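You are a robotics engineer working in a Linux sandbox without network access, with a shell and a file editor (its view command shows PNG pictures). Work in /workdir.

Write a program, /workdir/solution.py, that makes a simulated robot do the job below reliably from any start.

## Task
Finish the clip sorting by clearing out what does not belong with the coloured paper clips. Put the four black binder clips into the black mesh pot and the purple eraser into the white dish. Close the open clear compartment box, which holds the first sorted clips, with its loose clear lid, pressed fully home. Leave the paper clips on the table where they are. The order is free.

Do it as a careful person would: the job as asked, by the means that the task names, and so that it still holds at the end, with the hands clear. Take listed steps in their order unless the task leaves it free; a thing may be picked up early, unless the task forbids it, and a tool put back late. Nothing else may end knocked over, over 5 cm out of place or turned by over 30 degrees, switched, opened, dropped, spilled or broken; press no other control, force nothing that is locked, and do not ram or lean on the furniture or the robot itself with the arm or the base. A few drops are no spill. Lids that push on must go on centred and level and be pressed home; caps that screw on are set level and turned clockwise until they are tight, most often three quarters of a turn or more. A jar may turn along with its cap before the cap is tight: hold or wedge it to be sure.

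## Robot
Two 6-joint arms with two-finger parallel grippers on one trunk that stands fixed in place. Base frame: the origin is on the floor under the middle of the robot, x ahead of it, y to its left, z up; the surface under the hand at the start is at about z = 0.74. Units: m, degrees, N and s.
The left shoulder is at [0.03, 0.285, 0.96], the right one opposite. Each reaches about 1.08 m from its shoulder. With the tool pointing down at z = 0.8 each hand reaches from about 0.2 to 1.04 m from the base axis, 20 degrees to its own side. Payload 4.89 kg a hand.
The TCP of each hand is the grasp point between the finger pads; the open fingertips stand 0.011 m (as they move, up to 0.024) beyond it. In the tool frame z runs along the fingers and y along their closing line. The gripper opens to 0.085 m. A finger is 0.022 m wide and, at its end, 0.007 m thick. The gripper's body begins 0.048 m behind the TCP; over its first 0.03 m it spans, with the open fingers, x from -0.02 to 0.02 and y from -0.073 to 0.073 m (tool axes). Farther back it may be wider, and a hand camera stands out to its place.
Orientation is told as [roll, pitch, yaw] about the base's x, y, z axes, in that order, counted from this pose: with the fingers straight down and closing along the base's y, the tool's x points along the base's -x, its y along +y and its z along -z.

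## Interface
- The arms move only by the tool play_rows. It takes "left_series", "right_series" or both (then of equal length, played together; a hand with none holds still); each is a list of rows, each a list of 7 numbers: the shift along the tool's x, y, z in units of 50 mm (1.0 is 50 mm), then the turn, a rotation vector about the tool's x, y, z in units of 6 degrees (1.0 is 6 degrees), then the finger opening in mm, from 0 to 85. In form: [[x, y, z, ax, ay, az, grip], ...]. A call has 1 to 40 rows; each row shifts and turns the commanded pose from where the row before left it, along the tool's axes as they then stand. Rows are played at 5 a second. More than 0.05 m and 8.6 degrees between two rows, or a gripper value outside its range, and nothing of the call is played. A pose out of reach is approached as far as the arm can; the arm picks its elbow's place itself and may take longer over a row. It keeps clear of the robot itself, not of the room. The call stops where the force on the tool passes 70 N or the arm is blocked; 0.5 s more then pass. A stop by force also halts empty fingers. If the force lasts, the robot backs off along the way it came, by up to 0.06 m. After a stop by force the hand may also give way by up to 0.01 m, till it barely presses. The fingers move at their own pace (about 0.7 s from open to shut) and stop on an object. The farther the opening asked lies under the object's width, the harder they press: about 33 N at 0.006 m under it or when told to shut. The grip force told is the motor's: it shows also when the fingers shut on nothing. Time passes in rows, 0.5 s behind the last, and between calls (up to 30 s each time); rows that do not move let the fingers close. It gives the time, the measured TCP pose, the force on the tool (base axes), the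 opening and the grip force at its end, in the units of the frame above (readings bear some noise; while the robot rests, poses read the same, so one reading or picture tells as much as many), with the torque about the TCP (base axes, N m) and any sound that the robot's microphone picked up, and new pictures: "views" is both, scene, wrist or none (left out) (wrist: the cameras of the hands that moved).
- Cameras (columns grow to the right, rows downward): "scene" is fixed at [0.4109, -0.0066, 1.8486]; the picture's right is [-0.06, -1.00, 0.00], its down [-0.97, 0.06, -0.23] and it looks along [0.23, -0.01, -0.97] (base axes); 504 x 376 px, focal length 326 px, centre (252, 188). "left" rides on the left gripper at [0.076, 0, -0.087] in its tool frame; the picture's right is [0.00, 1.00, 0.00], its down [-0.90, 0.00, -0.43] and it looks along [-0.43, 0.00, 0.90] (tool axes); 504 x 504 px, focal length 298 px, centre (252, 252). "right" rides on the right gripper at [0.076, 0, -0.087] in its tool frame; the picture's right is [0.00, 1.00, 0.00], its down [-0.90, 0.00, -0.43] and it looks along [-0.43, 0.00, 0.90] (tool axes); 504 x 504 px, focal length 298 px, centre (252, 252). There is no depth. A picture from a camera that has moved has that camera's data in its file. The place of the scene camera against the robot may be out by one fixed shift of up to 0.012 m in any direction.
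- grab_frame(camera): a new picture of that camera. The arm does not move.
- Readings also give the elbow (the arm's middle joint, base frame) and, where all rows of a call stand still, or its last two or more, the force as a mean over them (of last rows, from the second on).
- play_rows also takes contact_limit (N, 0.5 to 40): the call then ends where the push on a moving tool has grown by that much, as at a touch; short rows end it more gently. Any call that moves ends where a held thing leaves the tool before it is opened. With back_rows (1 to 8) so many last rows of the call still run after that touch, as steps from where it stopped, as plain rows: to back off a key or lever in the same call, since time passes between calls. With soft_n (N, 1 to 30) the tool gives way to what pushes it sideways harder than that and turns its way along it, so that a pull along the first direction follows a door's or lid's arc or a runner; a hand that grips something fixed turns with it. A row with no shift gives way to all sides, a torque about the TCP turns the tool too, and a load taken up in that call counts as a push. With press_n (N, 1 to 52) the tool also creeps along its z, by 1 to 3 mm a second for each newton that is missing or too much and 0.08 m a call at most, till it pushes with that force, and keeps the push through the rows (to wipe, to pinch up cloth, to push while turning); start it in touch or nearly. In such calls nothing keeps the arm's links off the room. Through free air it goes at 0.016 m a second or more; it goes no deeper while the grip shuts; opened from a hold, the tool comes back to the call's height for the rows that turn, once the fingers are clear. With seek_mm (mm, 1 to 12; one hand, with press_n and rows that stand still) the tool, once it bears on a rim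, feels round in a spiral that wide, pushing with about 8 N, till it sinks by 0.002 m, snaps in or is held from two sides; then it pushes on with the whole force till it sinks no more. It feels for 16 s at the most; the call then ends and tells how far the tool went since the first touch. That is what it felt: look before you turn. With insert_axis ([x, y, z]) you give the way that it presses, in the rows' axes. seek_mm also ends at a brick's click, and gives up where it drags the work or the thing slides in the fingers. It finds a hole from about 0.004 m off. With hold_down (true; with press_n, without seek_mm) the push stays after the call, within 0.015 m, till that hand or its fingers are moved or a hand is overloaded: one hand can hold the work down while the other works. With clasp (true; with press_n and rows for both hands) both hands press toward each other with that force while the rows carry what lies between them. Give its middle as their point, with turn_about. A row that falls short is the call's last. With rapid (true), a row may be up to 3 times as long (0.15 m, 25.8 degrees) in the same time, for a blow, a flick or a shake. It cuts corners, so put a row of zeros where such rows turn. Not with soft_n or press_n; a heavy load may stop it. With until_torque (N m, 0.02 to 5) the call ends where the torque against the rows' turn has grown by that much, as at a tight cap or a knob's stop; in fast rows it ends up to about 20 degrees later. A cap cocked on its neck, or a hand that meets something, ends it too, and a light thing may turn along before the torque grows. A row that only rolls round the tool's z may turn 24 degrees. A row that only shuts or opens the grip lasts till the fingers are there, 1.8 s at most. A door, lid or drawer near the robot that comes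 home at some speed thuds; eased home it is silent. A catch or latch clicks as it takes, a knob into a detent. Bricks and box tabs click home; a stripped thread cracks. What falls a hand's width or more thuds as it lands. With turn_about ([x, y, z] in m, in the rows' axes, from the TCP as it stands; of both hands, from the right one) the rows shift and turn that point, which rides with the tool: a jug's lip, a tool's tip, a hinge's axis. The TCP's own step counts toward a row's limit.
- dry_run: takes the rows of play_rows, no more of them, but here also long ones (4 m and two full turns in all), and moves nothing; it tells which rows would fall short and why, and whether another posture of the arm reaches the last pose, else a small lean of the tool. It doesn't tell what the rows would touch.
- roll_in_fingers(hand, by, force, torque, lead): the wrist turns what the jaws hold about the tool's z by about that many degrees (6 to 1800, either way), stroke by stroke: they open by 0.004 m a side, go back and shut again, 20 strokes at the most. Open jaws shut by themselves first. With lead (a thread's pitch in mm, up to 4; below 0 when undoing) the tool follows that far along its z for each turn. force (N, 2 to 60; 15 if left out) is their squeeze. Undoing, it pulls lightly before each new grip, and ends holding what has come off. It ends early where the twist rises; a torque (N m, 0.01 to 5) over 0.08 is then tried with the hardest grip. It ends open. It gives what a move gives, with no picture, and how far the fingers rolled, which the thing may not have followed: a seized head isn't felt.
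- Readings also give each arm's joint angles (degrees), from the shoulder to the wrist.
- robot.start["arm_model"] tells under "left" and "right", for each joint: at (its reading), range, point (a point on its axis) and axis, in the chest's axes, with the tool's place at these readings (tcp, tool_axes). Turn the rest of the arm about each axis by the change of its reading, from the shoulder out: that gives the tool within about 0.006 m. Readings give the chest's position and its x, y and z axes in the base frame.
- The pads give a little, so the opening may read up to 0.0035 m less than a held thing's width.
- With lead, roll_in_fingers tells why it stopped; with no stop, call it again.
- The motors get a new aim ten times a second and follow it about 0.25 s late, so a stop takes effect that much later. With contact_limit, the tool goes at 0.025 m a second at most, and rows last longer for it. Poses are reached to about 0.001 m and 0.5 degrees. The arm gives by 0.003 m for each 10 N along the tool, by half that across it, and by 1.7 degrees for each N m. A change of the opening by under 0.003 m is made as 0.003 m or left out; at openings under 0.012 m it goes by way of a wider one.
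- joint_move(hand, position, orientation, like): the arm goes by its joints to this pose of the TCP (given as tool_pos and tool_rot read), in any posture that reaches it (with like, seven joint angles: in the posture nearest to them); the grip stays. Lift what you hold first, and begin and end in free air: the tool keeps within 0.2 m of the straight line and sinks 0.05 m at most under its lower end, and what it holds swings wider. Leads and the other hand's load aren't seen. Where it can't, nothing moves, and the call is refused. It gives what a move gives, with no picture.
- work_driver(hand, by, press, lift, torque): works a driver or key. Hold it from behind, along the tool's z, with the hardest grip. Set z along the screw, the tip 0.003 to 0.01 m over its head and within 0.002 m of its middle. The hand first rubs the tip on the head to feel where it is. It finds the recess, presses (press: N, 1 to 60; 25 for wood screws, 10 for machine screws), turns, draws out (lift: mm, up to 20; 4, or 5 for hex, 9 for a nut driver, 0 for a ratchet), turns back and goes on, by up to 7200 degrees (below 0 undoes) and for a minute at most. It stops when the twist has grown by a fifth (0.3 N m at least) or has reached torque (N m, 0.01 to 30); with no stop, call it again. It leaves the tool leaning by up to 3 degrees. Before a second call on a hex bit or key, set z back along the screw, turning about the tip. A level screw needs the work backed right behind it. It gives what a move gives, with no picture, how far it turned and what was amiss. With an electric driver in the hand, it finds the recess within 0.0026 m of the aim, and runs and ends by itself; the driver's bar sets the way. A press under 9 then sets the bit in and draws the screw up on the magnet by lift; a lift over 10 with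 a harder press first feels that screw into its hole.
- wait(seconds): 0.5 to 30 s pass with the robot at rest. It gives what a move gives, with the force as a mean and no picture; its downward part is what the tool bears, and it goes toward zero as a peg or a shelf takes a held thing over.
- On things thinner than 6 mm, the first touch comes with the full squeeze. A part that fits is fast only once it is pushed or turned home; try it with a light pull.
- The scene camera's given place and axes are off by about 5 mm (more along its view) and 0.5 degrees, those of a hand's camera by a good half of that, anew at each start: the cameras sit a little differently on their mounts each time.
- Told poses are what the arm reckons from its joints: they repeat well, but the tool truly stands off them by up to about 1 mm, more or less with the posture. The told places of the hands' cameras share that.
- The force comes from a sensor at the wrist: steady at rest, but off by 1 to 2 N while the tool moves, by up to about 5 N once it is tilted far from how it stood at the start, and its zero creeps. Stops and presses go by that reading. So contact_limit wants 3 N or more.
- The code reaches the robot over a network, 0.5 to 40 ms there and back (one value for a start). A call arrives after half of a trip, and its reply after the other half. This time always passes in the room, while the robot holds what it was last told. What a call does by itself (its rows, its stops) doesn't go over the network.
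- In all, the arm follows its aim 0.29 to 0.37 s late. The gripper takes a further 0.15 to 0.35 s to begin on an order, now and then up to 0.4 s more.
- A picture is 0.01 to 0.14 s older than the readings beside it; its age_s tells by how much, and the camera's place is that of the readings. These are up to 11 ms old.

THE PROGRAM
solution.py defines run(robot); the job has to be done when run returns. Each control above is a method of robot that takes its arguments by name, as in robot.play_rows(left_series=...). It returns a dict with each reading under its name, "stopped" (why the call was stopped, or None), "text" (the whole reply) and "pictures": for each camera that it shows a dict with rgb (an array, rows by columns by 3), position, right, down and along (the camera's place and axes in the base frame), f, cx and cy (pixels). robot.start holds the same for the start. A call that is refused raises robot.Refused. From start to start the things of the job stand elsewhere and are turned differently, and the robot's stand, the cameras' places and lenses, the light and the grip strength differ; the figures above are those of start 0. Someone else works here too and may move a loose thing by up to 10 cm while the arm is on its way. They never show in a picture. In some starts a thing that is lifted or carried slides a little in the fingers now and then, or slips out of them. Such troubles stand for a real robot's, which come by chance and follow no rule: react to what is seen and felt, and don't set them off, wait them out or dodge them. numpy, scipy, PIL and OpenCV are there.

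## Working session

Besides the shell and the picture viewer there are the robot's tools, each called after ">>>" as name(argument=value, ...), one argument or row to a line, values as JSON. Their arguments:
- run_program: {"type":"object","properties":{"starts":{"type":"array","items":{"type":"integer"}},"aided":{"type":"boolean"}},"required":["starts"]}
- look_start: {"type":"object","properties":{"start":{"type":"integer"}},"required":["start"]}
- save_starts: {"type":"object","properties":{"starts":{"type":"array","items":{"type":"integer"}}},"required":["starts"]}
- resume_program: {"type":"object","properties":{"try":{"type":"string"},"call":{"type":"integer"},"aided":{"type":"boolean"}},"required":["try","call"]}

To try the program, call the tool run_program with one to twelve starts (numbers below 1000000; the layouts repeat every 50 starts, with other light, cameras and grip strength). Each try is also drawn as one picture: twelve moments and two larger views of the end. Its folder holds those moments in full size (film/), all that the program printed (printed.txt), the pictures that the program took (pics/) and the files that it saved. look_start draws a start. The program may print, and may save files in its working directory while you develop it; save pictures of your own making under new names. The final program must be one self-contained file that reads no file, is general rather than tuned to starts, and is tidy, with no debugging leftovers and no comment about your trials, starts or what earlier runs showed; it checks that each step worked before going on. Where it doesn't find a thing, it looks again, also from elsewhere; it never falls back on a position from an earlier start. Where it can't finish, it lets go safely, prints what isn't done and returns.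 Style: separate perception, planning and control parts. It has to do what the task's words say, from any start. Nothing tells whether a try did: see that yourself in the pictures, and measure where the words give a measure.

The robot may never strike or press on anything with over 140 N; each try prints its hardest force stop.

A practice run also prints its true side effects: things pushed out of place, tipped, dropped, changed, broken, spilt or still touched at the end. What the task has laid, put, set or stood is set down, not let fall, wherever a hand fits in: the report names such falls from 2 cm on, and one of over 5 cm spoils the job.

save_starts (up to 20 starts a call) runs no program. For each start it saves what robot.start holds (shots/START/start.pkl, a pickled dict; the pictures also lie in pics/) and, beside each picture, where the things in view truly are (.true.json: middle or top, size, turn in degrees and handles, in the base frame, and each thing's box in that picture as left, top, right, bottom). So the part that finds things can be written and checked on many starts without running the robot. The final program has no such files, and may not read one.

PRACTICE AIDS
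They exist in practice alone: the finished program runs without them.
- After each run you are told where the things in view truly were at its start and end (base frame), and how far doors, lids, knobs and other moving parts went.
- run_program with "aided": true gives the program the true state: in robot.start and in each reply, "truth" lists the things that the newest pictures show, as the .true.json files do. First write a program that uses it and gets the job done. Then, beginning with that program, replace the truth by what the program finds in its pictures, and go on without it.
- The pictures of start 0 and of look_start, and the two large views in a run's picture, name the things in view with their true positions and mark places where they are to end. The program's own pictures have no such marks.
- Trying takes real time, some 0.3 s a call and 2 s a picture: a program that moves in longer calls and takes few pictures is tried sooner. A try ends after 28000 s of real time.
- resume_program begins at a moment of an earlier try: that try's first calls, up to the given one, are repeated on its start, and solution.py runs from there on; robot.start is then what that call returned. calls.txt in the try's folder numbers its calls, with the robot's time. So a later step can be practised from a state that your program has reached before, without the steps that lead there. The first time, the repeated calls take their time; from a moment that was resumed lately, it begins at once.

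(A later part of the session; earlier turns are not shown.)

```bash
cd /workdir; cat src/a_head.py src/b_models.py src/d_plan.py
```

```text
"""Clip sorting: lid onto the box, binder clips into the pot, eraser into the dish.

The parts are: models (shapes of the things and of the hand), perception (pictures
to poses), planning (poses to grasps and paths), control (paths to robot calls) and
the job, which ties them together and checks every step.
Lengths are in metres and angles in radians, in the robot's base frame.
"""
import re
from contextlib import suppress
from copy import copy
from dataclasses import dataclass, field
from functools import cached_property, partial, reduce
from itertools import combinations, product

import cv2
import numpy as np
from scipy import ndimage, optimize
from scipy.spatial.transform import Rotation

# ======================================================================== models

TABLE = 0.74
UP = np.array([0.0, 0.0, 1.0])
FULL_OPENING = 0.085


def unit(v):
    return v / np.linalg.norm(v, axis=-1, keepdims=True)


def turn(rotvec):
    return Rotation.from_rotvec(rotvec).as_matrix()


def yawed(angle):
    return turn(np.multiply.outer(angle, UP))


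def angle_between(a, b):
    return Rotation.from_matrix(a.T @ b).magnitude()


def box_distance(aside, above):
    """Signed distance to an upright solid, from how far a point is beside it and above it."""
    return np.hypot(aside.clip(0), above.clip(0)) + np.maximum(aside, above).clip(None, 0)


@dataclass
class Pose:
    """A place and the axes there, as the columns of rot."""
    pos: np.ndarray
    rot: np.ndarray

    def apply(self, points):
        return np.asarray(points) @ self.rot.T + self.pos

    def __matmul__(self, other):
        return Pose(self.apply(other.pos), self.rot @ other.rot)

    def inverse(self):
        return Pose(-self.rot.T @ self.pos, self.rot.T)

    def shifted(self, shift):
        return Pose(self.pos + shift, self.rot)

    def raised(self, height):
        return self.shifted(height * UP)


STILL = Pose(np.zeros(3), np.eye(3))


def cuboid(xs, ys, zs):
    return np.array(list(product(xs, ys, zs)))


def circle(radius, z, count=48, closed=False):
    a = np.arange(count + closed) * 2 * np.pi / count
    return np.column_stack([radius * np.cos(a), radius * np.sin(a), np.full(len(a), z)])


def rectangle(length, width, z):
    return cuboid([-length / 2, length / 2], [-width / 2, width / 2], [z])[[0, 1, 3, 2, 0]]


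def strokes(*polylines):
    """Start and end points of all the straight pieces of some lines."""
    return np.vstack([np.repeat(np.array(line, float), 2, axis=0)[1:-1] for line in polylines])


@dataclass
class Cue:
    """A part of a thing that shows in pictures: a convex solid by its corners, or thin lines as strokes."""
    evidence: str               # the View's map in which it stands out
    points: np.ndarray
    solid: bool = True
    weight: float = 1.0
    coarseness: float = 1.0     # widens the strip that is compared across its edges
    sleeve: bool = False        # a solid of which only the faces around the x axis show

    def shown_to(self, eye):
        if not self.sleeve:
            return self.points
        facing = (np.sign(self.points) * (eye - self.points))[:, 1:].max(1)
        return self.points[facing >= min(0, np.median(facing))]


@dataclass
class Grip:
    """Where a thing can be pinched, in its own frame."""
    point: tuple
    axis: tuple
    width: float
    cost: float = 0.0


@dataclass(eq=False)
class Shape:
    """A kind of thing, in its own frame."""
    name: str
    points: np.ndarray          # corners that span it
    cues: list
    posts: list                 # (point, radius) of upright cylinders that cover it
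    yaws: np.ndarray            # the turns on the table that are worth telling apart
    least_score: float = 0.6    # how well the cues must fit for the thing to count as seen
    rests: list = field(default_factory=lambda: [np.eye(3)])   # the ways it can lie, likeliest first
    grips: list = field(default_factory=list)
    uniform: bool = False       # its first cue fills its outline evenly

    def lying(self, xy, yaw, rest=0):
        rot = yawed(yaw) @ self.rests[rest]
        return Pose(np.array([*xy, TABLE - (self.points @ rot[2]).min()]), rot)

    def settled(self, pose):
        """The way of lying on the table that is nearest to a pose."""
        rest = np.argmax([abs(pose.rot[2] @ rest[2]) for rest in self.rests])
        ahead = pose.rot @ self.rests[rest][0]
        return self.lying(pose.pos[:2], np.arctan2(ahead[1], ahead[0]), rest)


POT_RADIUS, POT_INNER_RADIUS, POT_HEIGHT = 0.040, 0.037, 0.098
DISH_RADIUS, DISH_HEIGHT = 0.039, 0.025
DISH_PROFILE = ([0.021, DISH_RADIUS], [0.003, DISH_HEIGHT])     # radii and heights of its inner face
BOX_LENGTH, BOX_WIDTH, BOX_HEIGHT = 0.093, 0.055, 0.021
LID_LENGTH, LID_WIDTH, LID_HEIGHT = 0.097, 0.059, 0.006
LID_DEPTH = 0.0048              # of the hollow under its top
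LID_HOME = 0.017                # height of the underside of a lid that is pressed home
CLIP_COUNT = 4

CLIP_BODY = np.vstack([cuboid([-0.009], [-0.016, 0.016], [-0.008, 0.008]),
                       cuboid([0.011], [-0.016, 0.016], [-0.003, 0.003])])
CLIP_HANDLES = strokes([(0.018, -0.0055, 0), (0.038, -0.006, 0), (0.041, -0.003, 0),
                        (0.041, 0.003, 0), (0.038, 0.006, 0), (0.018, 0.0055, 0)])
CLIP = Shape(
    "binder clip", np.vstack([CLIP_BODY, cuboid([0.042], [-0.006, 0.006], [-0.001, 0.001])]),
    cues=[Cue("colourless", CLIP_BODY), Cue("black", CLIP_BODY, weight=0.5),
          Cue("wiry", CLIP_HANDLES, solid=False, weight=0.7)],
    posts=[((0, -0.006, 0), 0.013), ((0, 0.006, 0), 0.013), ((0.033, 0, 0), 0.009)],
    yaws=np.radians(np.arange(0, 360, 15)),
    rests=[turn([0, 0.14, 0]), turn([0, -np.pi / 2, 0]), turn([np.pi / 2, 0, 0])],
    grips=[Grip((0.002, 0, 0), (0, 1, 0), 0.032), Grip((-0.004, 0, 0), (0, 0, 1), 0.016)],
    uniform=True)
ERASER = Shape(
    "eraser", cuboid([-0.031, 0.031], [-0.011, 0.011], [-0.006, 0.006]),
    cues=[Cue("purple", cuboid([-0.029, 0.006], [-0.0105, 0.0105], [-0.006, 0.006]), sleeve=True),
          Cue("purple_or_white", cuboid([-0.029, 0.031], [-0.0105, 0.0105], [-0.006, 0.006]))],
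    posts=[((x, 0, 0), 0.014) for x in (-0.02, 0, 0.02)],
    yaws=CLIP.yaws,
    rests=[np.eye(3), turn([np.pi / 2, 0, 0])],
    grips=[Grip((0, 0, 0), (0, 1, 0), 0.022), Grip((0, 0, 0), (0, 0, 1), 0.012),
           Grip((-0.01, 0, 0), (0, 1, 0), 0.022, cost=0.4), Grip((0.01, 0, 0), (0, 1, 0), 0.022, cost=0.4),
           Grip((0, 0, 0), (1, 0, 0), 0.062, cost=1.0)])
POT = Shape(
    "pot", np.vstack([circle(POT_RADIUS, 0, 12), circle(POT_RADIUS, POT_HEIGHT, 12)]),
    cues=[Cue("colourless", strokes(circle(0.039, POT_HEIGHT - 0.002, closed=True)), solid=False, coarseness=2.0),
          Cue("colourless", circle(0.041, 0.005), weight=0.5)],
    posts=[((0, 0, 0), POT_RADIUS)], yaws=np.zeros(1), least_score=0.5)
DISH = Shape(
    "dish", np.vstack([circle(0.022, 0, 12), circle(DISH_RADIUS, DISH_HEIGHT, 12)]),
    cues=[Cue("white", np.vstack([circle(0.021, 0), circle(0.04, DISH_HEIGHT - 0.0015)]))],
    posts=[((0, 0, 0), DISH_RADIUS)], yaws=np.zeros(1))
BOX = Shape(
    "box", np.vstack([rectangle(BOX_LENGTH, BOX_WIDTH, z)[:4] for z in (0, BOX_HEIGHT)]),
    cues=[Cue("light_lines", strokes(rectangle(0.0915, 0.0538, 0.02)), solid=False),
          Cue("light_lines", np.vstack([cuboid([-0.044, 0.044], [0], [0.02]),
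                                        cuboid([-0.0153, 0.0153], [-0.025, 0.025], [0.02])]), solid=False),
          Cue("light_lines", strokes(rectangle(0.09, 0.052, 0.001)), solid=False, weight=0.5)],
    posts=[(point, 0.018) for point in cuboid([-0.032, 0, 0.032], [-0.013, 0.013], [0])]
    + [(point, 0.008) for point in cuboid([-0.042, 0.042], [-0.023, 0.023], [0])],
    yaws=np.radians(np.arange(0, 180, 4)))
LID = Shape(
    "lid", np.vstack([rectangle(LID_LENGTH, LID_WIDTH, z)[:4] for z in (0, LID_HEIGHT)]),
    cues=[Cue("light_lines", strokes(rectangle(0.0948, 0.0572, z)), solid=False) for z in (0.005, 0.001)],
    posts=BOX.posts, yaws=BOX.yaws)


@dataclass(eq=False)
class Thing:
    shape: Shape
    pose: Pose
    score: float = 0.0

    @property
    def xy(self):
        return self.pose.pos[:2]

    @property
    def points(self):
        return self.pose.apply(self.shape.points)

    def distance(self, other):
        return np.linalg.norm(self.xy - other.xy)

    def offset(self, other):
        """How far any of its points is from the same point of the thing in another pose."""
        return np.linalg.norm(self.points - other.points, axis=1).max()

    def posts(self):
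        """Rows of x, y, radius and top."""
        top = self.points[:, 2].max()
        return [[*self.pose.apply(point)[:2], radius, top] for point, radius in self.shape.posts]


def tip_reach(opening):
    """How far the fingertips stand beyond the TCP: they swing on links as they close."""
    return np.sqrt(0.0575 ** 2 - (opening / 2 - 0.0056) ** 2) - 0.033


def hand_blocks(opening):
    """Corners of convex blocks that make up what the hand's camera sees of the hand."""
    half, tip = opening / 2, tip_reach(opening)
    pad = cuboid([-0.0115, 0.0115], [half, half + 0.0095], [tip - 0.04, tip + 0.0005])
    links = np.vstack([cuboid([-0.015, 0.015], [half + 0.005, half + 0.012], [tip - 0.036]),
                       cuboid([-0.015, 0.015], [half + 0.028], [tip - 0.045]),
                       cuboid([-0.02, 0.02], [0.006, 0.064 + half / 4], [-0.066])])
    palm = cuboid([0, 0.025], [-0.045, 0.045], [-0.075, -0.054])
    return [pad, pad * [1, -1, 1], links, links * [1, -1, 1], palm]


def finger_balls(opening):
    """Rows of x, y, z and radius that cover the fingers' ends, in the tool frame."""
    half, tip = opening / 2, tip_reach(opening)
    pads = [(x, half + 0.004, tip - back, 0.004) for x in (-0.007, 0.007) for back in (0.004, 0.018, 0.032)]
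    one = np.array(pads + [(0, half + 0.007, tip - back, 0.007) for back in (0.012, 0.026)])
    return np.vstack([one, one * [1, -1, 1, 1]])


def tips_depth(rot, opening):
    """How far the lowest point of the fingers lies under the TCP."""
    balls = finger_balls(opening)
    return (balls[:, 3] - balls[:, :3] @ rot[2]).max()


def hand_balls(opening):
    """Rows of x, y, z and radius that cover the rest of the hand and its camera."""
    half, tip = opening / 2, tip_reach(opening)
    knuckle, crank = np.array([half + 0.016, tip - 0.052]), np.array([0.05 + half / 5, -0.07])
    one = np.array([(0, *point, 0.015) for point in np.linspace(knuckle, crank, 3)])
    middle = [(0, 0, -0.07, 0.028), (0, 0, -0.1, 0.04), (0, 0, -0.14, 0.04), (0, 0, -0.19, 0.045),
              (0.078, 0, -0.102, 0.03), (0.055, 0, -0.13, 0.03)]
    return np.vstack([one, one * [1, -1, 1, 1], middle])


# ====================================================================== planning

ROLL_LIMIT, LEAST_BEND, MOST_BEND = np.radians([171, 9, 155])
LOW_CLUTTER = 0.03              # height left free for things that are not tracked
LINK_MARGIN = 0.015             # more room for the arm's links than for the hand, since their touch is not felt
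RELAY_COST = 3.0                # what a second grasp is worth, against crowded or stretched poses
SLIDE_COST = 4.0                # the same for drawing a thing out of a tight place first
SLIDE = 0.07                    # how far it is drawn
GRASP_SLACK = 0.016             # how much wider than a thing the fingers come down
POT_DIP = 0.024                 # how far the fingertips fit into the pot
POT_BERTH = 0.2                 # a low hand keeps this far from the pot, which someone may have moved
HOVER = 0.045                   # height of the last look before a grasp or a release
RIM = TABLE + POT_HEIGHT
OVER_RIM = RIM + 0.035          # the lowest the hand passes over the pot
ABOVE_ALL = RIM + 0.06          # from here it can go sideways whatever has happened
TRAVEL_HEIGHTS = (0, 0.1, 0.15, 0.19, 0.24, 0.34)
ALL_YAWS = np.radians(np.arange(0, 360, 7.5))


class Arm:
    """Closed-form kinematics of one arm with its elbow up, measured from the robot's own model."""

    def __init__(self, model, chest):
        point, axis = np.array(model["point"]) + chest, np.array(model["axis"])
        normal, hinge = axis[1], axis[5]
        centre = point[5] + hinge * (hinge @ (point[6] - point[5]))
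        self.base = np.array([*point[0, :2], point[1, 2]])
        self.side = np.sign(self.base[1])
        self.upper = np.linalg.norm(np.cross(point[3] - point[1], normal))
        self.fore = np.linalg.norm(np.cross(point[4] - point[3], normal))
        self.offset = normal @ (centre - point[0])
        self.wrist = abs(hinge @ (centre - point[4]))
        self.tool = np.linalg.norm(model["tcp"] + chest - centre)

    def _wrist_axes(self, pos, axis):
        centre = pos - self.tool * axis
        x, y = (centre - self.base)[:, :2].T
        heading = np.arctan2(y, x) - np.arcsin(np.clip(self.offset / np.hypot(x, y), -1, 1))
        normal = yawed(heading)[:, :, 1]
        return centre, normal, unit(np.cross(axis, normal))

    def roll(self, pos, rot):
        """Angle of the last joint."""
        hinge = self._wrist_axes(pos, rot[:, :, 2])[2]
        return np.arctan2((hinge * rot[:, :, 1]).sum(1), -(hinge * rot[:, :, 0]).sum(1))

    def rotation(self, pos, axis, roll):
        """The tool's axes, given its pointing direction and the angle of the last joint."""
        hinge = self._wrist_axes(pos, axis)[2]
        x = -np.cos(roll)[:, None] * hinge - np.sin(roll)[:, None] * np.cross(axis, hinge)
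        return np.stack([x, np.cross(axis, x), axis], axis=2)

    def links(self, pos, rot):
        """The elbow's bend (0 where out of reach) and balls that cover forearm and wrist."""
        centre, normal, hinge = self._wrist_axes(pos, rot[:, :, 2])
        inner = centre - self.wrist * hinge
        outer = inner - self.offset * normal
        span = np.linalg.norm(outer - self.base, axis=1, keepdims=True)
        line = (outer - self.base) / span
        cosine = (span[:, 0] ** 2 - self.upper ** 2 - self.fore ** 2) / (2 * self.upper * self.fore)
        along = (span ** 2 + self.upper ** 2 - self.fore ** 2) / (2 * span)
        rise = np.sqrt(np.maximum(self.upper ** 2 - along ** 2, 0))
        elbow = self.base + along * line + rise * np.cross(line, normal)
        forearm = [elbow + share * (outer - elbow) for share in (0.25, 0.5, 0.75)]
        balls = np.stack(forearm + [outer + 0.01 * self.side * normal, inner, centre], axis=1)
        return np.arccos(np.clip(cosine, -1, 1)), np.dstack([balls, np.full(balls.shape[:2], 0.05)])


@dataclass
class Space:
    """What is known of the room: the map of the table and the things on it."""
    table: TableMap
    things: list

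    def without(self, *things):
        return Space(self.table, [thing for thing in self.things if thing not in things])

    def all(self, shape):
        return [thing for thing in self.things if thing.shape is shape]

    def one(self, shape):
        return next(iter(self.all(shape)), None)
< truncated lines 346-451 >
....apply(grip.point), thing.pose.rot @ grip.axis
        if abs(axis[2]) > 0.3:
            continue
        yaw = np.arctan2(-axis[0], axis[1])
        rot, lean, tip = leaning([yaw, yaw + np.pi], np.radians(np.arange(-45, 46, 5)), np.radians([-10, 0, 10]))
        balls = carried(finger_balls(grip.width), np.zeros((len(rot), 3)), rot)
        height = max(floor + 0.003, point[2] - 0.008) - (balls[..., 2] - balls[..., 3]).min(1)
        pads = np.einsum("nij,kj->nki", rot, pad + [0, 0, tip_reach(grip.width)])
        touching = 1e-6 + (pads[..., 2] + height[:, None] < min(top, 2 * point[2] - floor))
        patch = (pads * touching[..., None]).sum(1) / touching.sum(1)[:, None]
        pos = np.column_stack([point[:2] - patch[:, :2], height])
        opening = min(grip.width + GRASP_SLACK, FULL_OPENING)
        cost = (reach_cost(arm, space, pos, rot, opening) + grip.cost
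                + (lean / np.radians(30)) ** 2 + (tip * grip.width / 0.003) ** 2)
        for i in np.flatnonzero(np.isfinite(cost)):
            pose = Pose(pos[i], rot[i])
            found.append(Grasp(arm, pose, grip.width, cost[i], Thing(thing.shape, pose.inverse() @ thing.pose)))
    return found


def cheapest(pos, rot, cost):
    best = np.argmin(cost)
    return Pose(pos[best], rot[best]), cost[best]


def into_pot(space, grasp, rots=None):
    """The tool upright with the load in the pot's mouth, as deep as the fingers fit, and its cost."""
    outline = np.vstack([grasp.load_balls, finger_balls(grasp.width + 0.005)])
    shifts = cuboid(np.arange(-0.03, 0.03, 0.001), np.arange(-0.015, 0.015, 0.001), [0])
    spread = (np.linalg.norm(outline[:, :2] - shifts[:, None, :2], axis=2) + outline[:, 3]).max(1)
    rot = upright(ALL_YAWS) if rots is None else rots
    height = POT_HEIGHT - POT_DIP + tip_reach(grasp.width)
    pos = space.one(POT).pose.pos + height * UP - rot @ shifts[spread.argmin()]
    cost = stay_cost(grasp.arm, space.without(*space.things), pos, rot, grasp.width, hover=0.06)
    return cheapest(pos, rot, cost + shortfall(POT_INNER_RADIUS - spread.min(), 0.002, 0.002)
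                    + roll_change(grasp, pos, rot))


def roll_change(grasp, pos, rot):
    """A slight preference for turning the wrist little on the way."""
    before = grasp.arm.roll(grasp.pose.pos[None], grasp.pose.rot[None])
    return 0.05 * abs(grasp.arm.roll(pos, rot) - before)


def set_down(grasp, rot, xy, floor):
    """Tool places that put the middle of the load over xy with its lowest point on the floor."""
    points = np.einsum("nij,kj->nki", rot, grasp.load.points)
    middle = (points.min(1) + points.max(1)) / 2
    return np.column_stack([xy - middle[:, :2], floor - points[..., 2].min(1)])


def over_dish(dish, balls):
    """How far each set of balls has to rise to be clear of the dish."""
    out, radius = np.linalg.norm(balls[..., :2] - dish.xy, axis=2), balls[..., 3]
    rise = TABLE + np.interp(out + radius / 2, *DISH_PROFILE) + radius - balls[..., 2]
    return np.where(out - radius < DISH_RADIUS + 0.003, rise, -np.inf).max(1)


def into_dish(space, grasp, rots=None):
    """The tool's pose with the load about level and just short of resting in the dish, and its cost."""
    dish = space.one(DISH)
    rot = leaning(ALL_YAWS, np.radians(np.arange(-60, 21, 5)))[0] if rots is None else rots
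    slope = np.arcsin(abs((rot @ grasp.load.pose.rot)[:, 2, 0]).clip(0, 1))
    level = slope <= max(np.radians(25), slope.min())
    rot, slope = rot[level], slope[level]
    pos = set_down(grasp, rot, dish.xy, TABLE)
    pos += np.outer(over_dish(dish, carried(grasp.load_balls, pos, rot)), UP)
    hand = np.vstack([finger_balls(grasp.width + 0.006), hand_balls(grasp.width + 0.006)])
    fall = (over_dish(dish, carried(hand, pos, rot)) + 0.002).clip(0)
    pos += np.outer(fall, UP)
    return cheapest(pos, rot, stay_cost(grasp.arm, space.without(dish), pos, rot, grasp.width) + (fall / 0.007) ** 2
                    + (slope / np.radians(12)) ** 2 + roll_change(grasp, pos, rot))


def onto_box(space, grasp, rots=None):
    """The tool's pose with the lid home on the box, turned as little as need be, and its cost."""
    box = space.one(BOX)
    homes = [box.pose @ Pose(LID_HOME * UP, yawed(yaw)) @ grasp.load.pose.inverse() for yaw in (0, np.pi)]
    pos, rot = np.array([home.pos for home in homes]), np.array([home.rot for home in homes])
    before = grasp.pose.rot if rots is None else rots[0]
    turning = [2 * angle_between(before, home.rot) for home in homes]
    return cheapest(pos, rot, stay_cost(grasp.arm, space.without(box), pos, rot, grasp.opening) + turning)


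def at_corner(home, corner, dip, outward, height):
    """The lid off its home: one corner (a pair of signs) dipped by a share, shifted toward it, and raised."""
    pivot = np.array([*(corner * [BOX_LENGTH / 2, BOX_WIDTH / 2]), LID_DEPTH])
    rot = turn(dip * np.radians([-5.5 * corner[1], 3 * corner[0], 0]))
    return home @ Pose(pivot - rot @ pivot + [*(outward * corner), height], rot)


def onto_table(space, grasp, spot):
    """The tool's pose with the load lying at a spot, and its cost. Small things are best left pointing ahead."""
    rot = yawed(ALL_YAWS) @ grasp.load.shape.settled(grasp.pose @ grasp.load.pose).rot @ grasp.load.pose.rot.T
    pos = set_down(grasp, rot, spot, TABLE)
    across = abs((rot @ grasp.load.pose.rot)[:, 1, 0]) * (grasp.load.shape is not LID)
    return cheapest(pos, rot, stay_cost(grasp.arm, space, pos, rot, grasp.opening) + roll_change(grasp, pos, rot)
                    + 0.5 * across)


def free_spot(arms, space, near):
    """A bare place on the table that all the arms reach with ease, as close to a point as may be."""
    pos = MAP_POINTS[::10, ::10].reshape(-1, 3) + 0.025 * UP
    pos = pos[space.bare_under(pos) > 0.03]
    if not len(pos):
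        return None
    cost = shortfall(space.bare_under(pos), 0.07, 0.012) + 4 * np.linalg.norm(pos[:, :2] - near, axis=1)
    for arm in arms:
        cost += stay_cost(arm, space, pos, upright(np.zeros(len(pos))), FULL_OPENING)
    return pos[cost.argmin(), :2] if np.isfinite(cost.min()) else None


@dataclass
class Plan:
    grasp: Grasp = None
    cost: float = np.inf
    relay_spot: np.ndarray = None       # where the thing is set down for a new grasp, if it has to be
    slide: np.ndarray = None            # the shift by which it is drawn under the shut fingers, if it has to be


def best_plan(options, deliver):
    best = Plan()
    for grasp in sorted(options, key=lambda grasp: grasp.cost):
        if grasp.cost >= best.cost:
            break
        best = min(best, Plan(grasp, grasp.cost + deliver(grasp)[1]), key=lambda plan: plan.cost)
    return best


def plan_transfer(arms, space, thing, deliver, may_relay=True):
    """The best way to take a thing to its goal: with one grasp, or with two by way of a free spot."""
    space = space.without(thing)
    propped = thing.shape is LID and thing.pose.pos[2] > TABLE + 0.003
    around = space.without(*space.all(BOX)) if propped else space
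    options = [grasp for arm in arms for grasp in (lid_grasps if thing.shape is LID else grasps)(arm, around, thing)]
    direct = Plan() if propped else best_plan(options, lambda grasp: deliver(space, grasp))
    spot = free_spot(arms, space, thing.xy) if may_relay and direct.cost > RELAY_COST else None
    if spot is None:
        return direct
    first = best_plan(options, lambda grasp: onto_table(space, grasp, spot))
    if first.cost + RELAY_COST >= direct.cost:
        return direct
    laid = Thing(thing.shape, onto_table(space, first.grasp, spot)[0] @ first.grasp.load.pose)
    total = first.cost + RELAY_COST + plan_transfer(arms, space, laid, deliver, may_relay=False).cost
    return Plan(first.grasp, total, spot) if total < direct.cost else direct


def slide_shifts(space, thing):
    """The shift to each of six sides that best draws a thing onto bare table, and how crowded it is there."""
    shifts = SLIDE * yawed(ALL_YAWS)[:, :, 0]
    shares = np.linspace(0, 1, 6)[:, None]
    tracks = np.pad(shares[..., None] * shifts, ((0, 0), (0, 0), (0, 1)))[:, :, None]
    gaps = [space.gap(np.pad(thing.points, ((0, 0), (0, 1))) + track) for track in tracks]
    posts = np.array(thing.posts())
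    bare = (space.table.bare_around(posts + tracks) - posts[:, 2]).min(2)
    crowding = (shortfall(np.min(gaps, axis=0), np.minimum(gaps[0], 0.01), 0.001) + shortfall(gaps[-1], 0.06, 0.03)
                + shortfall(bare, np.minimum(0.06 * shares, 0.03), 0.004).max(0))
    sides = np.split(np.arange(len(shifts)), 6)
    best = [side[np.argmin(crowding[side] + 0.01 * abs(side - side.mean()))] for side in sides]
    return list(zip(shifts[best], crowding[best]))


def plan_slides(arms, space, thing):
    """Ways to draw a thing over the table, with the tips of the shut fingers on top of it."""
    rot, lean, tip = leaning(ALL_YAWS[::2], np.radians(np.arange(-45, 46, 9)), np.radians([-20, 0, 20]))
    tips = carried(finger_balls(0.0), np.zeros((len(rot), 3)), rot)
    lowest = tips[..., 2:3] < tips[..., 2:3].min(1, keepdims=True) + 0.001
    touch = (tips[..., :3] * lowest).sum(1) / lowest.sum(1) - 0.004 * UP
    pos = np.array([*thing.xy, thing.points[:, 2].max()]) - touch
    slant = (lean ** 2 + 2 * tip ** 2) / np.radians(40) ** 2
    plans = []
    for arm in arms:
        at_start = reach_cost(arm, space, pos, rot, 0.0)
        for shift, crowding in slide_shifts(space, thing):
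            at_end = stay_cost(arm, space, pos + shift, rot, 0.0)
            pose, cost = cheapest(pos, rot, np.maximum(at_start, at_end) + slant + crowding)
            grasp = Grasp(arm, pose, 0.0, cost, Thing(thing.shape, pose.inverse() @ thing.pose))
            plans.append(Plan(grasp, cost + SLIDE_COST, slide=shift))
    return plans


def plan_pick(arms, space, thing, deliver):
    """What to do first with a thing: take it as it lies, or draw it to where it is taken more easily."""
    best, around = plan_transfer(arms, space, thing, deliver), space.without(thing)
    slides = plan_slides(arms, around, thing) if best.cost > SLIDE_COST else []
    for plan in sorted(slides, key=lambda plan: plan.cost):
        if plan.cost < best.cost:
            plan.cost += plan_transfer(arms, around, Thing(thing.shape, thing.pose.shifted(plan.slide)), deliver).cost
            best = min(best, plan, key=lambda plan: plan.cost)
    return best


def between(arm, start, goal, shares):
    """Places and axes on the way between two poses. The wrist rolls the way that stays within its range."""
    pos, rot = np.array([start.pos, goal.pos]), np.array([start.rot, goal.rot])
    mix = np.column_stack([1 - shares, shares])
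    return mix @ pos, arm.rotation(mix @ pos, unit(mix @ rot[:, :, 2]), mix @ arm.roll(pos, rot))


def path_cost(arm, space, keys, fingers, loaded):
    """Short paths are preferred, well clear of the pot; loads are carried low, over bare table."""
    shares = np.linspace(0.1, 1, 10)
    pos, rot = map(np.concatenate, zip(*(between(arm, a, b, shares) for a, b in zip(keys, keys[1:]))))
    crowding = pose_cost(arm, space, pos, rot, fingers, finger_room=0.018).clip(0, 1000)
    rate = np.full(len(pos), 3.0)
    start = keys[0].pos
    for pot in space.all(POT):
        berth = POT_BERTH if start[2] > RIM else min(POT_BERTH, np.linalg.norm(start[:2] - pot.xy) - 0.001)
        rate += 20 * (np.linalg.norm(pos[:, :2] - pot.xy, axis=1) < berth) * (pos[:, 2] < OVER_RIM)
    if loaded:
        rate += 20 * shortfall(space.bare_under(pos).clip(0), 0.04, 0.04) + 15 * (pos[:, 2] - TABLE)
    steps = np.diff(pos, axis=0, prepend=start[None]) * [1, 1, 0.3]
    return crowding.max() + crowding.mean() + rate @ np.linalg.norm(steps, axis=1)


def plan_path(arm, space, start, goal, opening, grasp=None):
    """Poses that lead to a goal: straight, or by two points between which the wrist turns."""
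    fingers = np.vstack([finger_balls(opening)] + ([grasp.load_balls] if grasp else []))
    line = (goal.pos - start.pos) * [1, 1, 0]
    aside = np.cross(UP, line) / (np.linalg.norm(line) + 0.01)
    inward = unit((arm.base * [1, 0, 0] - start.pos - line / 2) * [1, 1, 0])
    detours = [k * aside for k in (0, -0.08, 0.08, -0.16, 0.16)] + [0.1 * inward, 0.2 * inward]
    ends = np.array([start.pos, goal.pos])
    rots = np.array([start.rot, goal.rot])
    rolls = arm.roll(ends, rots)
    paths = [[start, goal]]
    profiles = [(shares, (height, height)) for shares, height in product([(0, 1), (0.3, 0.7)], TRAVEL_HEIGHTS)]
    profiles += [((share, share + 0.12), (0, goal.pos[2] - TABLE)) for share in (0.3, 0.5)]
    for (shares, heights), detour in product(profiles, detours):
        vias = start.pos + np.outer(shares, line) + detour
        vias[:, 2] = np.maximum(TABLE + np.array(heights), ends[:, 2].min())
        paths.append([start, *map(Pose, vias, arm.rotation(vias, rots[:, :, 2], rolls)), goal])
    return min(paths, key=lambda keys: path_cost(arm, space, keys, fingers, grasp is not None))[1:]


def timed(arm, start, goal, longest_shift, widest_turn):
    """Poses, one for each row, that ease from start to goal."""
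    rot = between(arm, start, goal, np.linspace(0, 1, 13))[1]
    swing = 12 * max(angle_between(a, b) for a, b in zip(rot, rot[1:]))
    count = int(np.ceil(1.5 * max(np.linalg.norm(goal.pos - start.pos) / longest_shift, swing / widest_turn, 1e-3)))
    time = np.arange(1, count + 1) / count
    return [Pose(*pose) for pose in zip(*between(arm, start, goal, time ** 2 * (3 - 2 * time)))]


def beside_pot(space, goal):
    """Whether a pose lies under the pot's rim and within its berth."""
    return goal.pos[2] < RIM and any(np.linalg.norm(goal.pos[:2] - pot.xy) < POT_BERTH for pot in space.all(POT))


def lookout(arm, space, goal):
    """A pose over a goal from which the camera sees as much as may be of what the hand will come down on."""
    pos = np.array([[*goal.pos[:2], ABOVE_ALL], [*goal.apply([0.04, 0, 0])[:2], ABOVE_ALL + 0.03]])
    rot = np.array([goal.rot, goal.rot])
    return cheapest(pos, rot, pose_cost(arm, space, pos, rot, finger_balls(FULL_OPENING)) + [1, 0])[0]


def overview(x, y, height, yaw=0.0, lean=0.0):
    return Pose(np.array([x, y, TABLE + height]), upright(np.radians(yaw)) @ turn([0, np.radians(lean), 0]))


def survey_poses(side, round_):
    """Poses from which one hand sees its half of the table from all sides; they differ from round to round."""
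    ahead, inward = [(0, 0), (0.03, 0.06), (-0.04, 0.03)][round_ % 3]
    wide = [overview(0.40, 0.36 * side, 0.48), overview(0.56, 0.32 * side, 0.48)]
    close = [(0.62, 0.13, 0.34, 0, 0), (0.79, 0.11, 0.34, 0, 0), (0.84, 0.11, 0.34, 0, -15),
             (0.72, 0.11, 0.36, 90, 0), (0.54, 0.14, 0.24, -80, 0), (0.43, 0.16, 0.34, 0, 0)]
    return wide + [overview(x + ahead, (y - inward) * side, height, yaw * side, lean)
                   for x, y, height, yaw, lean in close]


def parked(side):
    return overview(0.34, 0.42 * side, 0.46)
```

```bash
cd /workdir; cat src/e_control.py
```

```text
# ======================================================================= control

ROW_TIME, ROW_SHIFT, ROW_TURN, MOST_ROWS = 0.2, 0.05, np.radians(6), 40
FREE_SPEED, CARRY_SPEED, NEAR_SPEED = 0.22, 0.14, 0.06
TURN_SPEED = np.radians(38)


class Setback(Exception):
    """A step did not work out; the job has to look again and try anew."""


class Hand:
    """One arm with its gripper and its camera."""

    def __init__(self, robot, name):
        self.robot, self.name = robot, name
        self.arm = Arm(robot.start["arm_model"][name], np.array(robot.start["chest position"]))
        self.reading = robot.start
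        self.aim = self.pose                # the commanded pose, from which rows go on
        self.opening = FULL_OPENING         # as asked
        self.grasp = None                   # while it holds something
        self.mount_error = np.zeros(6)
        self.snapped = False                # whether a snap was heard while it pressed on something

    def read(self, quantity):
        return np.array(self.reading[f"{self.name}_{quantity}"], float)

    @property
    def pose(self):
        rot = Rotation.from_euler("xyz", self.read("tool_rot"), degrees=True).as_matrix()
        return Pose(self.read("tool_pos"), rot @ upright(0.0))

    @property
    def width(self):
        return float(self.read("gripper_width"))

    @property
    def load(self):
        """The held thing where it is now."""
        return Thing(self.grasp.load.shape, self.pose @ self.grasp.load.pose)

    @property
    def lost_load(self):
        """Whether the fingers have closed past the width of what they held."""
        return self.grasp is not None and self.width < self.grasp.width - 0.005

    def miss(self, goal):
        return np.linalg.norm(self.pose.pos - goal.pos) + 0.05 * angle_between(self.pose.rot, goal.rot)

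    def _call(self, control, **arguments):
        try:
            return control(**arguments)
        except self.robot.Refused as refusal:
            raise Setback(f"the robot refused a call: {refusal}") from refusal

    def look(self):
        picture = self._call(self.robot.grab_frame, camera=self.name)["pictures"][self.name]
        return View(picture, self.pose, self.width).corrected(self.mount_error)

    def _play(self, steps, **options):
        """Plays steps given in the tool's own frame, and tells whether they all ran."""
        rows = [[*(step.pos / ROW_SHIFT).tolist(), *(Rotation.from_matrix(step.rot).as_rotvec() / ROW_TURN).tolist(),
                 1000 * float(self.opening)] for step in steps]
        for first in range(0, len(rows), MOST_ROWS):
            series = {f"{self.name}_series": rows[first:first + MOST_ROWS]}
            self.reading = self._call(self.robot.play_rows, **series, **options)
            self.aim = reduce(Pose.__matmul__, steps[first:first + MOST_ROWS], self.aim)
            if self.reading["stopped"] or "press_n" in options or self.miss(self.aim) > 0.003:
                self.aim = self.pose
            if options:
                self.snapped |= bool(re.search(r"^heard.*snap", self.reading["text"], re.MULTILINE))
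            if self.lost_load:
                raise Setback(f"the {self.grasp.load.shape.name} slipped from the fingers")
            if self.reading["stopped"]:
                return False
        return True

    def _steps(self, goals, speed):
        poses = [self.aim]
        for goal in goals:
            poses += timed(self.arm, poses[-1], goal, speed * ROW_TIME, TURN_SPEED * ROW_TIME)
        return [before.inverse() @ after for before, after in zip(poses, poses[1:])]

    def move(self, *goals, speed=NEAR_SPEED, tolerance=0.002):
        """Goes through the poses and makes sure that it has come to the last."""
        for _ in range(3):
            if not self._play(self._steps(goals, speed)):
                raise Setback(f"the {self.name} arm was stopped: {self.reading['stopped']}")
            if not tolerance < self.miss(goals[-1]) < 0.03:
                break
            self.aim, goals, speed = self.pose, goals[-1:], NEAR_SPEED
        if self.miss(goals[-1]) > tolerance + 0.004:
            raise Setback(f"the {self.name} arm fell short of its pose")

    def rise(self, height, speed=NEAR_SPEED):
        self.move(self.pose.raised(height), speed=speed, tolerance=0.006)

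    def feel(self, goal, force=4.0, speed=0.025):
        """Creeps toward a pose, and tells whether it touched something on the way."""
        return not self._play(self._steps([goal], speed), contact_limit=force)

    def press(self, force):
        """Pushes along the fingers."""
        self._play([STILL] * 6, press_n=force)

    def set_opening(self, opening):
        self.opening = np.clip(opening, 0, FULL_OPENING)
        self._play([STILL] * 2)

    def close_on(self, grasp):
        """Shuts the fingers, and tells whether they stopped at the width of the thing."""
        self.set_opening(grasp.width - 0.009)
        if abs(self.width - grasp.width) < 0.0035:
            self.grasp = grasp
        return self.grasp is not None

    def let_go(self, spread):
        self.grasp = None
        self.set_opening(self.width + spread)
```

```bash
cd /workdir; cat src/f_job.py
```

```text
# =========================================================================== job

MOST_STEPS, MOST_SETBACKS, MOST_SEARCHES = 36, 6, 3
SURE_CLIP, SURE_LID = 0.76, 0.85        # scores from which a fit is believed without more ado


class Job:
    """Looks, takes the next step that is open, and looks again after every setback."""

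    def __init__(self, robot):
        self.hands = [Hand(robot, "left"), Hand(robot, "right")]
        self.space = None
        self.surveys = 0
        self.lookalikes = None          # what resembles a clip but is none
        self.eraser_in_dish = False
        self.clips_out = CLIP_COUNT     # how many are not yet in the pot
        self.setbacks = {LID: 0, CLIP: 0, ERASER: 0}

    @property
    def lid_home(self):
        return any(hand.snapped for hand in self.hands)

    # ------------------------------------------------------------------ looking

    def survey(self):
        """Both hands look the table over, and all that is known of it is worked out anew."""
        self.surveys += 1
        surveys = []
        for hand in self.hands:
            self.use(hand)
            first, *others = survey_poses(hand.arm.side, self.surveys - 1)
            self.withdraw(hand, first)
            views = [hand.look()]
            for pose in others:
                hand.move(pose, speed=FREE_SPEED, tolerance=0.01)
                views.append(hand.look())
            if not hand.mount_error.any():
                hand.mount_error = mount_error(views[2:])
            surveys.append([view.corrected(hand.mount_error) for view in views])
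        self.space = Space(map_table(surveys), [])
        self.take_stock([view for views in surveys for view in views])
        self.space.table.unmark(self.space.things)

    def take_stock(self, views):
        things = self.space.things
        for shape, count in ((POT, 4), (DISH, 4), (BOX, 8)):
            things += self.candidates(shape, views, count)[:1]
        self.eraser_in_dish = any(eraser_lies_in(dish, views) for dish in self.space.all(DISH))
        if not self.eraser_in_dish:
            things += self.candidates(ERASER, views, 4)[:1]
        if not self.lid_home:
            things += self.lids(views)[:1]
        opaque = [thing for thing in things if thing.shape in (POT, DISH, ERASER)]
        clips = self.candidates(CLIP, [view.without(*opaque) for view in views], 14)
        if self.lookalikes is None:
            self.lookalikes = clips[CLIP_COUNT:]
        clips = [clip for clip in clips if not self.is_lookalike(clip)]
        self.clips_out = min(max(self.clips_out, sum(clip.score > SURE_CLIP for clip in clips)), CLIP_COUNT)
        things += clips[:self.clips_out]

    def is_lookalike(self, clip):
        return any(clip.distance(other) < 0.02 and clip.score < other.score + 0.15 for other in self.lookalikes)

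    def candidates(self, shape, views, count):
        """Things of a shape, best first. A fit counts for less far from the other things or in unseen corners."""
        found = search(shape, views, count)
        middle = np.mean([thing.xy for thing in self.space.things] or [(0.7, 0.0)], axis=0)
        for thing in found:
            thing.score -= max(np.linalg.norm(thing.xy - middle) - 0.55, 0)
            if self.space.table.room_around(thing.pose.pos[None]) < 0:
                thing.score -= 0.3
        return sorted((thing for thing in found if thing.score > shape.least_score), key=lambda thing: -thing.score)

    def lids(self, views):
        """Fits of the lid, best first. If it does not clearly lie on the table, it may have fallen onto the box."""
        boxes = self.space.all(BOX)
        found = [lid for lid in self.candidates(LID, views, 12) if all(lid.distance(box) > 0.05 for box in boxes)]
        if not any(lid.score > SURE_LID for lid in found):
            found += [lid_on_box(box, views) for box in boxes]
        return sorted((lid for lid in found if lid.score > LID.least_score), key=lambda lid: -lid.score)

    def look(self, hand):
        """Takes a picture, and from it how the load sits in the fingers."""
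        view = hand.look()
        if hand.grasp:
            behind = self.space.all(BOX) if hand.grasp.load.shape is LID else []
            load = find_in_hand(hand.grasp.load, view.without(*behind))
            if load.score > (0.45 if load.shape is LID else 0.35):
                hand.grasp.load = load
        return view

    def sighting(self, hand, thing):
        """The thing as a new picture shows it, or None."""
        view = self.look(hand)
        others = [other for other in self.space.without(thing).things if other.shape in (CLIP, ERASER, POT)]
        return find_again(thing, [view], others + ([hand.load] if hand.grasp else []))

    def confirm(self, hand, thing):
        """Looks at a thing from close by, and from higher up if need be. Tells whether it is where it was."""
        seen = self.sighting(hand, thing)
        if seen is None:
            self.travel(hand, hand.pose.raised(0.15), tolerance=0.05)
            seen = self.sighting(hand, thing)
        if seen is None:
            raise Setback(f"the {thing.shape.name} is not where it was")
        stayed = seen.offset(thing) < 0.008
        thing.pose = seen.pose
        return stayed

    # ------------------------------------------------------------------- moving

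    def use(self, hand):
        """Gets the other arm out of the way."""
        for other in self.hands:
            if other is not hand:
                self.withdraw(other, parked(other.arm.side))

    def withdraw(self, hand, goal):
        """Takes an empty hand to a pose high over the table."""
        if np.linalg.norm(hand.pose.pos - goal.pos) < 0.02:
            return
        hand.opening = FULL_OPENING
        if self.space:
            self.travel(hand, goal, tolerance=0.01)
        else:
            hand.move(hand.pose.raised(goal.pos[2] - hand.pose.pos[2]), speed=FREE_SPEED, tolerance=np.inf)
            hand.move(goal, speed=FREE_SPEED, tolerance=0.01)

    def travel(self, hand, goal, tolerance=0.003):
        path = plan_path(hand.arm, self.space, hand.pose, goal, max(hand.opening, hand.width), hand.grasp)
        hand.move(*path, speed=CARRY_SPEED if hand.grasp else FREE_SPEED, tolerance=tolerance)

    def come_down(self, hand, goal):
        """Travels to a low pose. Beside the pot it keeps an eye on that, and gives up if it has a new place."""
        if not beside_pot(self.space, goal):
            self.travel(hand, goal)
            return True
        pot = self.space.one(POT)
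        self.travel(hand, lookout(hand.arm, self.space, goal), tolerance=0.01)
        for stage in (goal.raised(OVER_RIM - goal.pos[2]), goal):
            seen = self.sighting(hand, pot)
            if seen and seen.distance(pot) > 0.015:
                pot.pose = seen.pose
                return False
            if hand.feel(stage):
                raise Setback("the hand met something beside the pot")
        return True

    def pick(self, thing, deliver):
        """Takes a thing up the way its goal needs, after moving it to a better place if need be. Returns the hand."""
        for _ in range(7):
            plan = plan_pick([hand.arm for hand in self.hands], self.space, thing, deliver)
            if plan.grasp is None:
                raise Setback(f"the {thing.shape.name} cannot be reached")
            grasp = plan.grasp
            hand = next(hand for hand in self.hands if hand.arm is grasp.arm)
            self.use(hand)
            hand.opening = FULL_OPENING
            if not (self.come_down(hand, grasp.pose.raised(HOVER)) and self.confirm(hand, thing)):
                continue
            grasp.pose = thing.pose @ grasp.load.pose.inverse()
            if plan.slide is not None:
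                self.draw_clear(hand, thing, plan)
                continue
            self.take(hand, thing, grasp)
            if plan.relay_spot is None:
                return hand
            thing = self.lay_down(hand, plan.relay_spot)
        raise Setback(f"the {thing.shape.name} does not stay where it can be taken")

    def draw_clear(self, hand, thing, plan):
        hand.set_opening(0.0)
        hand.move(plan.grasp.pose.raised(0.015))
        if not hand.feel(plan.grasp.pose.raised(-0.008), force=3, speed=0.01):
            raise Setback(f"the fingertips did not come down on the {thing.shape.name}")
        hand.move(hand.pose.raised(-0.0015), tolerance=0.004)
        start = hand.pose
        hand.feel(hand.aim.shifted(plan.slide), force=15)
        thing.pose = thing.pose.shifted((hand.pose.pos - start.pos) * [1, 1, 0])
        hand.rise(HOVER)

    def take(self, hand, thing, grasp):
        hand.opening = grasp.opening
        hand.move(grasp.pose.raised(0.026))
        self.descend(hand, grasp)
        grasp.pose = hand.pose
        grasp.load.pose = grasp.pose.inverse() @ thing.pose
        if not hand.close_on(grasp):
            raise Setback(f"the fingers missed the {thing.shape.name}")
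        self.space.things.remove(thing)
        hand.rise(HOVER)
        if thing.shape is LID:
            self.check_lid_in_hand(hand)
        else:
            self.look(hand)

    def check_lid_in_hand(self, hand):
        """Makes sure that the fingers hold the lid as planned, and not the box that it may have lain on."""
        box, view = self.space.one(BOX), self.look(hand)
        if box.distance(hand.load) < 0.05:
            seen = find_again(box, [view], [hand.load])
            if seen is None or seen.distance(box) > 0.015:
                hand.feel(hand.grasp.pose.raised(-0.003))
                hand.let_go(GRASP_SLACK)
                raise Setback("the box may have come up with the lid")
        if not hand.grasp.load.score:
            raise Setback("the lid is not seen in the fingers")

    def descend(self, hand, grasp):
        """Brings the open fingers down beside a thing.

        The lid is so flat that the table under it is felt for. After a touch the hand backs off by as much as the
        fingers will grow longer in closing.
        """
        depth = tips_depth(grasp.pose.rot, grasp.width)
        growth = depth - tips_depth(grasp.pose.rot, grasp.opening)
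        near_table = grasp.pose.pos[2] - depth < TABLE + 0.004
        if grasp.load.shape is LID:
            deeper = growth + 0.004 if near_table else 0.002
        else:
            deeper = 0.0
        touched = hand.feel(grasp.pose.raised(-deeper), speed=0.015)
        if touched and hand.pose.pos[2] > grasp.pose.pos[2] + 0.003:
            raise Setback(f"a finger met something beside the {grasp.load.shape.name}")
        if touched:
            hand.move(hand.pose.raised(growth + 0.0012))

    def bring(self, hand, target, deliver, hover):
        """Carries the load over its target until a look shows both as planned. Returns the pose to go down to."""
        for _ in range(5):
            goal, cost = deliver(self.space, hand.grasp)
            if not np.isfinite(cost):
                raise Setback(f"the {target.shape.name} cannot be reached")
            if self.come_down(hand, goal.raised(hover)) and self.confirm(hand, target):
                return deliver(self.space, hand.grasp, goal.rot[None])[0]
        raise Setback(f"the {target.shape.name} does not stay in one place")

    def lay_down(self, hand, spot=None):
        """Sets the load down on the table: at a spot, or else right under the hand. Returns it as it lies."""
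        if spot is not None:
            goal, cost = onto_table(self.space, hand.grasp, spot)
            if np.isfinite(cost) and not self.come_down(hand, goal.raised(HOVER)):
                raise Setback("the pot is not where it was")
        hand.feel(hand.pose.raised(TABLE - 0.004 - hand.load.points[:, 2].min()))
        laid = Thing(hand.load.shape, hand.load.shape.settled(hand.load.pose))
        self.space.things.append(laid)
        hand.let_go(GRASP_SLACK - 0.004)
        hand.rise(HOVER)
        return laid

    # -------------------------------------------------------------------- steps

    def seat_lid(self, hand, home, corner):
        """Hooks the lid over a corner of the box, which lines the two up, and levels it. Tells whether it sits."""
        def tool(dip, outward, height):
            return at_corner(home, corner, dip, outward, height) @ hand.grasp.load.pose.inverse()

        hand.move(tool(1, 0.0025, 0.008))
        if not hand.feel(tool(1, 0.0025, -0.006), force=3, speed=0.005):
            return False
        height = hand.pose.pos[2] - tool(1, 0.0025, 0).pos[2] + 0.0014
        hand.move(tool(1, 0.0025, height), tool(1, -0.0015, height), speed=0.006)
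        if hand.feel(tool(0, -0.0045, height), speed=0.003):
            return False
        touched = hand.feel(hand.pose.raised(-0.005), force=3, speed=0.005)
        return touched and hand.pose.pos[2] < tool(0, 0, height).pos[2] + 0.0017

    def close_box(self, lid):
        box = self.space.one(BOX)
        hand = self.pick(lid, onto_box)
        force = 23
        for corner in np.array([(1, 1), (-1, -1), (1, -1), (-1, 1), (1, 1)]):
            goal = self.bring(hand, box, onto_box, 0.028)
            if self.seat_lid(hand, goal @ hand.grasp.load.pose, corner):
                hand.press(force)
                force += 4
            if self.lid_home:
                break
            hand.rise(0.028)
        else:
            raise Setback("the lid does not snap on")
        box.pose = BOX.settled(hand.load.pose)
        hand.let_go(GRASP_SLACK)
        hand.rise(HOVER)

    def clip_into_pot(self, clip):
        pot = self.space.one(POT)
        hand = self.pick(clip, into_pot)
        for _ in range(3):
            hover = POT_DIP + 0.02 + max(hand.grasp.load.points[:, 2].max() - tip_reach(hand.grasp.width), 0)
            goal = self.bring(hand, pot, into_pot, hover)
            hand.move(goal.raised(hover))
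            hand.feel(goal, force=3)
            seen = self.sighting(hand, pot)
            if hand.pose.pos[2] < goal.pos[2] + 0.008 and seen and seen.distance(pot) < 0.012:
                break
            hand.rise(hover)
        else:
            raise Setback("the binder clip does not go into the pot's mouth")
        hand.let_go(0.005)
        self.clips_out -= 1
        hand.move(goal.raised(hover), tolerance=0.004)
        hand.set_opening(FULL_OPENING)
        strays = search(CLIP, [hand.look().without(*self.space.things)], 3, near=pot.xy)
        if any(stray.score > SURE_CLIP and stray.distance(pot) > POT_RADIUS and not self.is_lookalike(stray)
               for stray in strays):
            raise Setback("a binder clip has come to lie beside the pot")

    def eraser_into_dish(self, eraser):
        dish = self.space.one(DISH)
        hand = self.pick(eraser, into_dish)
        goal = self.bring(hand, dish, into_dish, 0.035)
        hand.move(goal.raised(0.018))
        hand.feel(goal, force=3, speed=0.015)
        hand.let_go(0.006)
        hand.rise(0.035)
        hand.set_opening(FULL_OPENING)
        self.eraser_in_dish = eraser_lies_in(dish, [hand.look()])
        if not self.eraser_in_dish:
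            raise Setback("the eraser is not seen in the dish")

    # ----------------------------------------------------------------- the whole

    def next_step(self):
        """The next thing to move and the step that does it. The lid goes first, so nothing can fall into the box."""
        for shape, target, step in ((LID, BOX, self.close_box), (CLIP, POT, self.clip_into_pot),
                                    (ERASER, DISH, self.eraser_into_dish)):
            if self.space.all(shape) and self.space.all(target) and self.setbacks[shape] < MOST_SETBACKS:
                return min(self.space.all(shape), key=self.space.one(target).distance), step
        return None, None

    def work(self):
        """Takes steps for as long as the last survey shows any, and tells whether there was one."""
        for count in range(MOST_STEPS):
            thing, step = self.next_step()
            if step is None:
                return count > 0
            try:
                step(thing)
            except Setback:
                self.setbacks[thing.shape] += 1
                raise
        return True

    def recover(self, hand):
        """Frees a hand after a setback: what it still holds is set down, and it goes straight up."""
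        if hand.lost_load:
            over_pot = any(hand.load.distance(pot) < POT_INNER_RADIUS for pot in self.space.all(POT))
            if over_pot and hand.load.shape is CLIP:
                self.clips_out -= 1
            hand.grasp = None
        if hand.grasp:
            with suppress(Setback):
                hand.rise(HOVER)
                self.lay_down(hand, free_spot([hand.arm], self.space, hand.pose.pos[:2]))
        with suppress(Setback):
            if hand.grasp:
                self.lay_down(hand)
        hand.grasp = None
        with suppress(Setback):
            if hand.pose.pos[2] < ABOVE_ALL:
                hand.let_go(0.005)
                hand.rise(ABOVE_ALL - hand.pose.pos[2])

    def left_to_do(self):
        parts = [(self.lid_home, "the box is not closed"),
                 (self.clips_out == 0, f"binder clips not known to be in the pot: {self.clips_out}"),
                 (self.eraser_in_dish, "the eraser is not in the dish")]
        return [complaint for done, complaint in parts if not done]

    def run(self):
        """Surveys and works in turn, until a survey shows the job done or several show nothing more to try."""
        fruitless = 0
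        while self.surveys < MOST_STEPS // 2 and fruitless < (MOST_SEARCHES if self.left_to_do() else 1):
            try:
                self.survey()
                fruitless = 0 if self.work() else fruitless + 1
            except Setback as setback:
                print(f"Looking again, since {setback}.")
                fruitless = 0
                for hand in self.hands:
                    self.recover(hand)
        for hand in self.hands:
            with suppress(Setback):
                self.withdraw(hand, parked(hand.arm.side))
        print("Not done: " + "; ".join(self.left_to_do()) + "." if self.left_to_do() else "The job is done.")


def run(robot):
    Job(robot).run()
```

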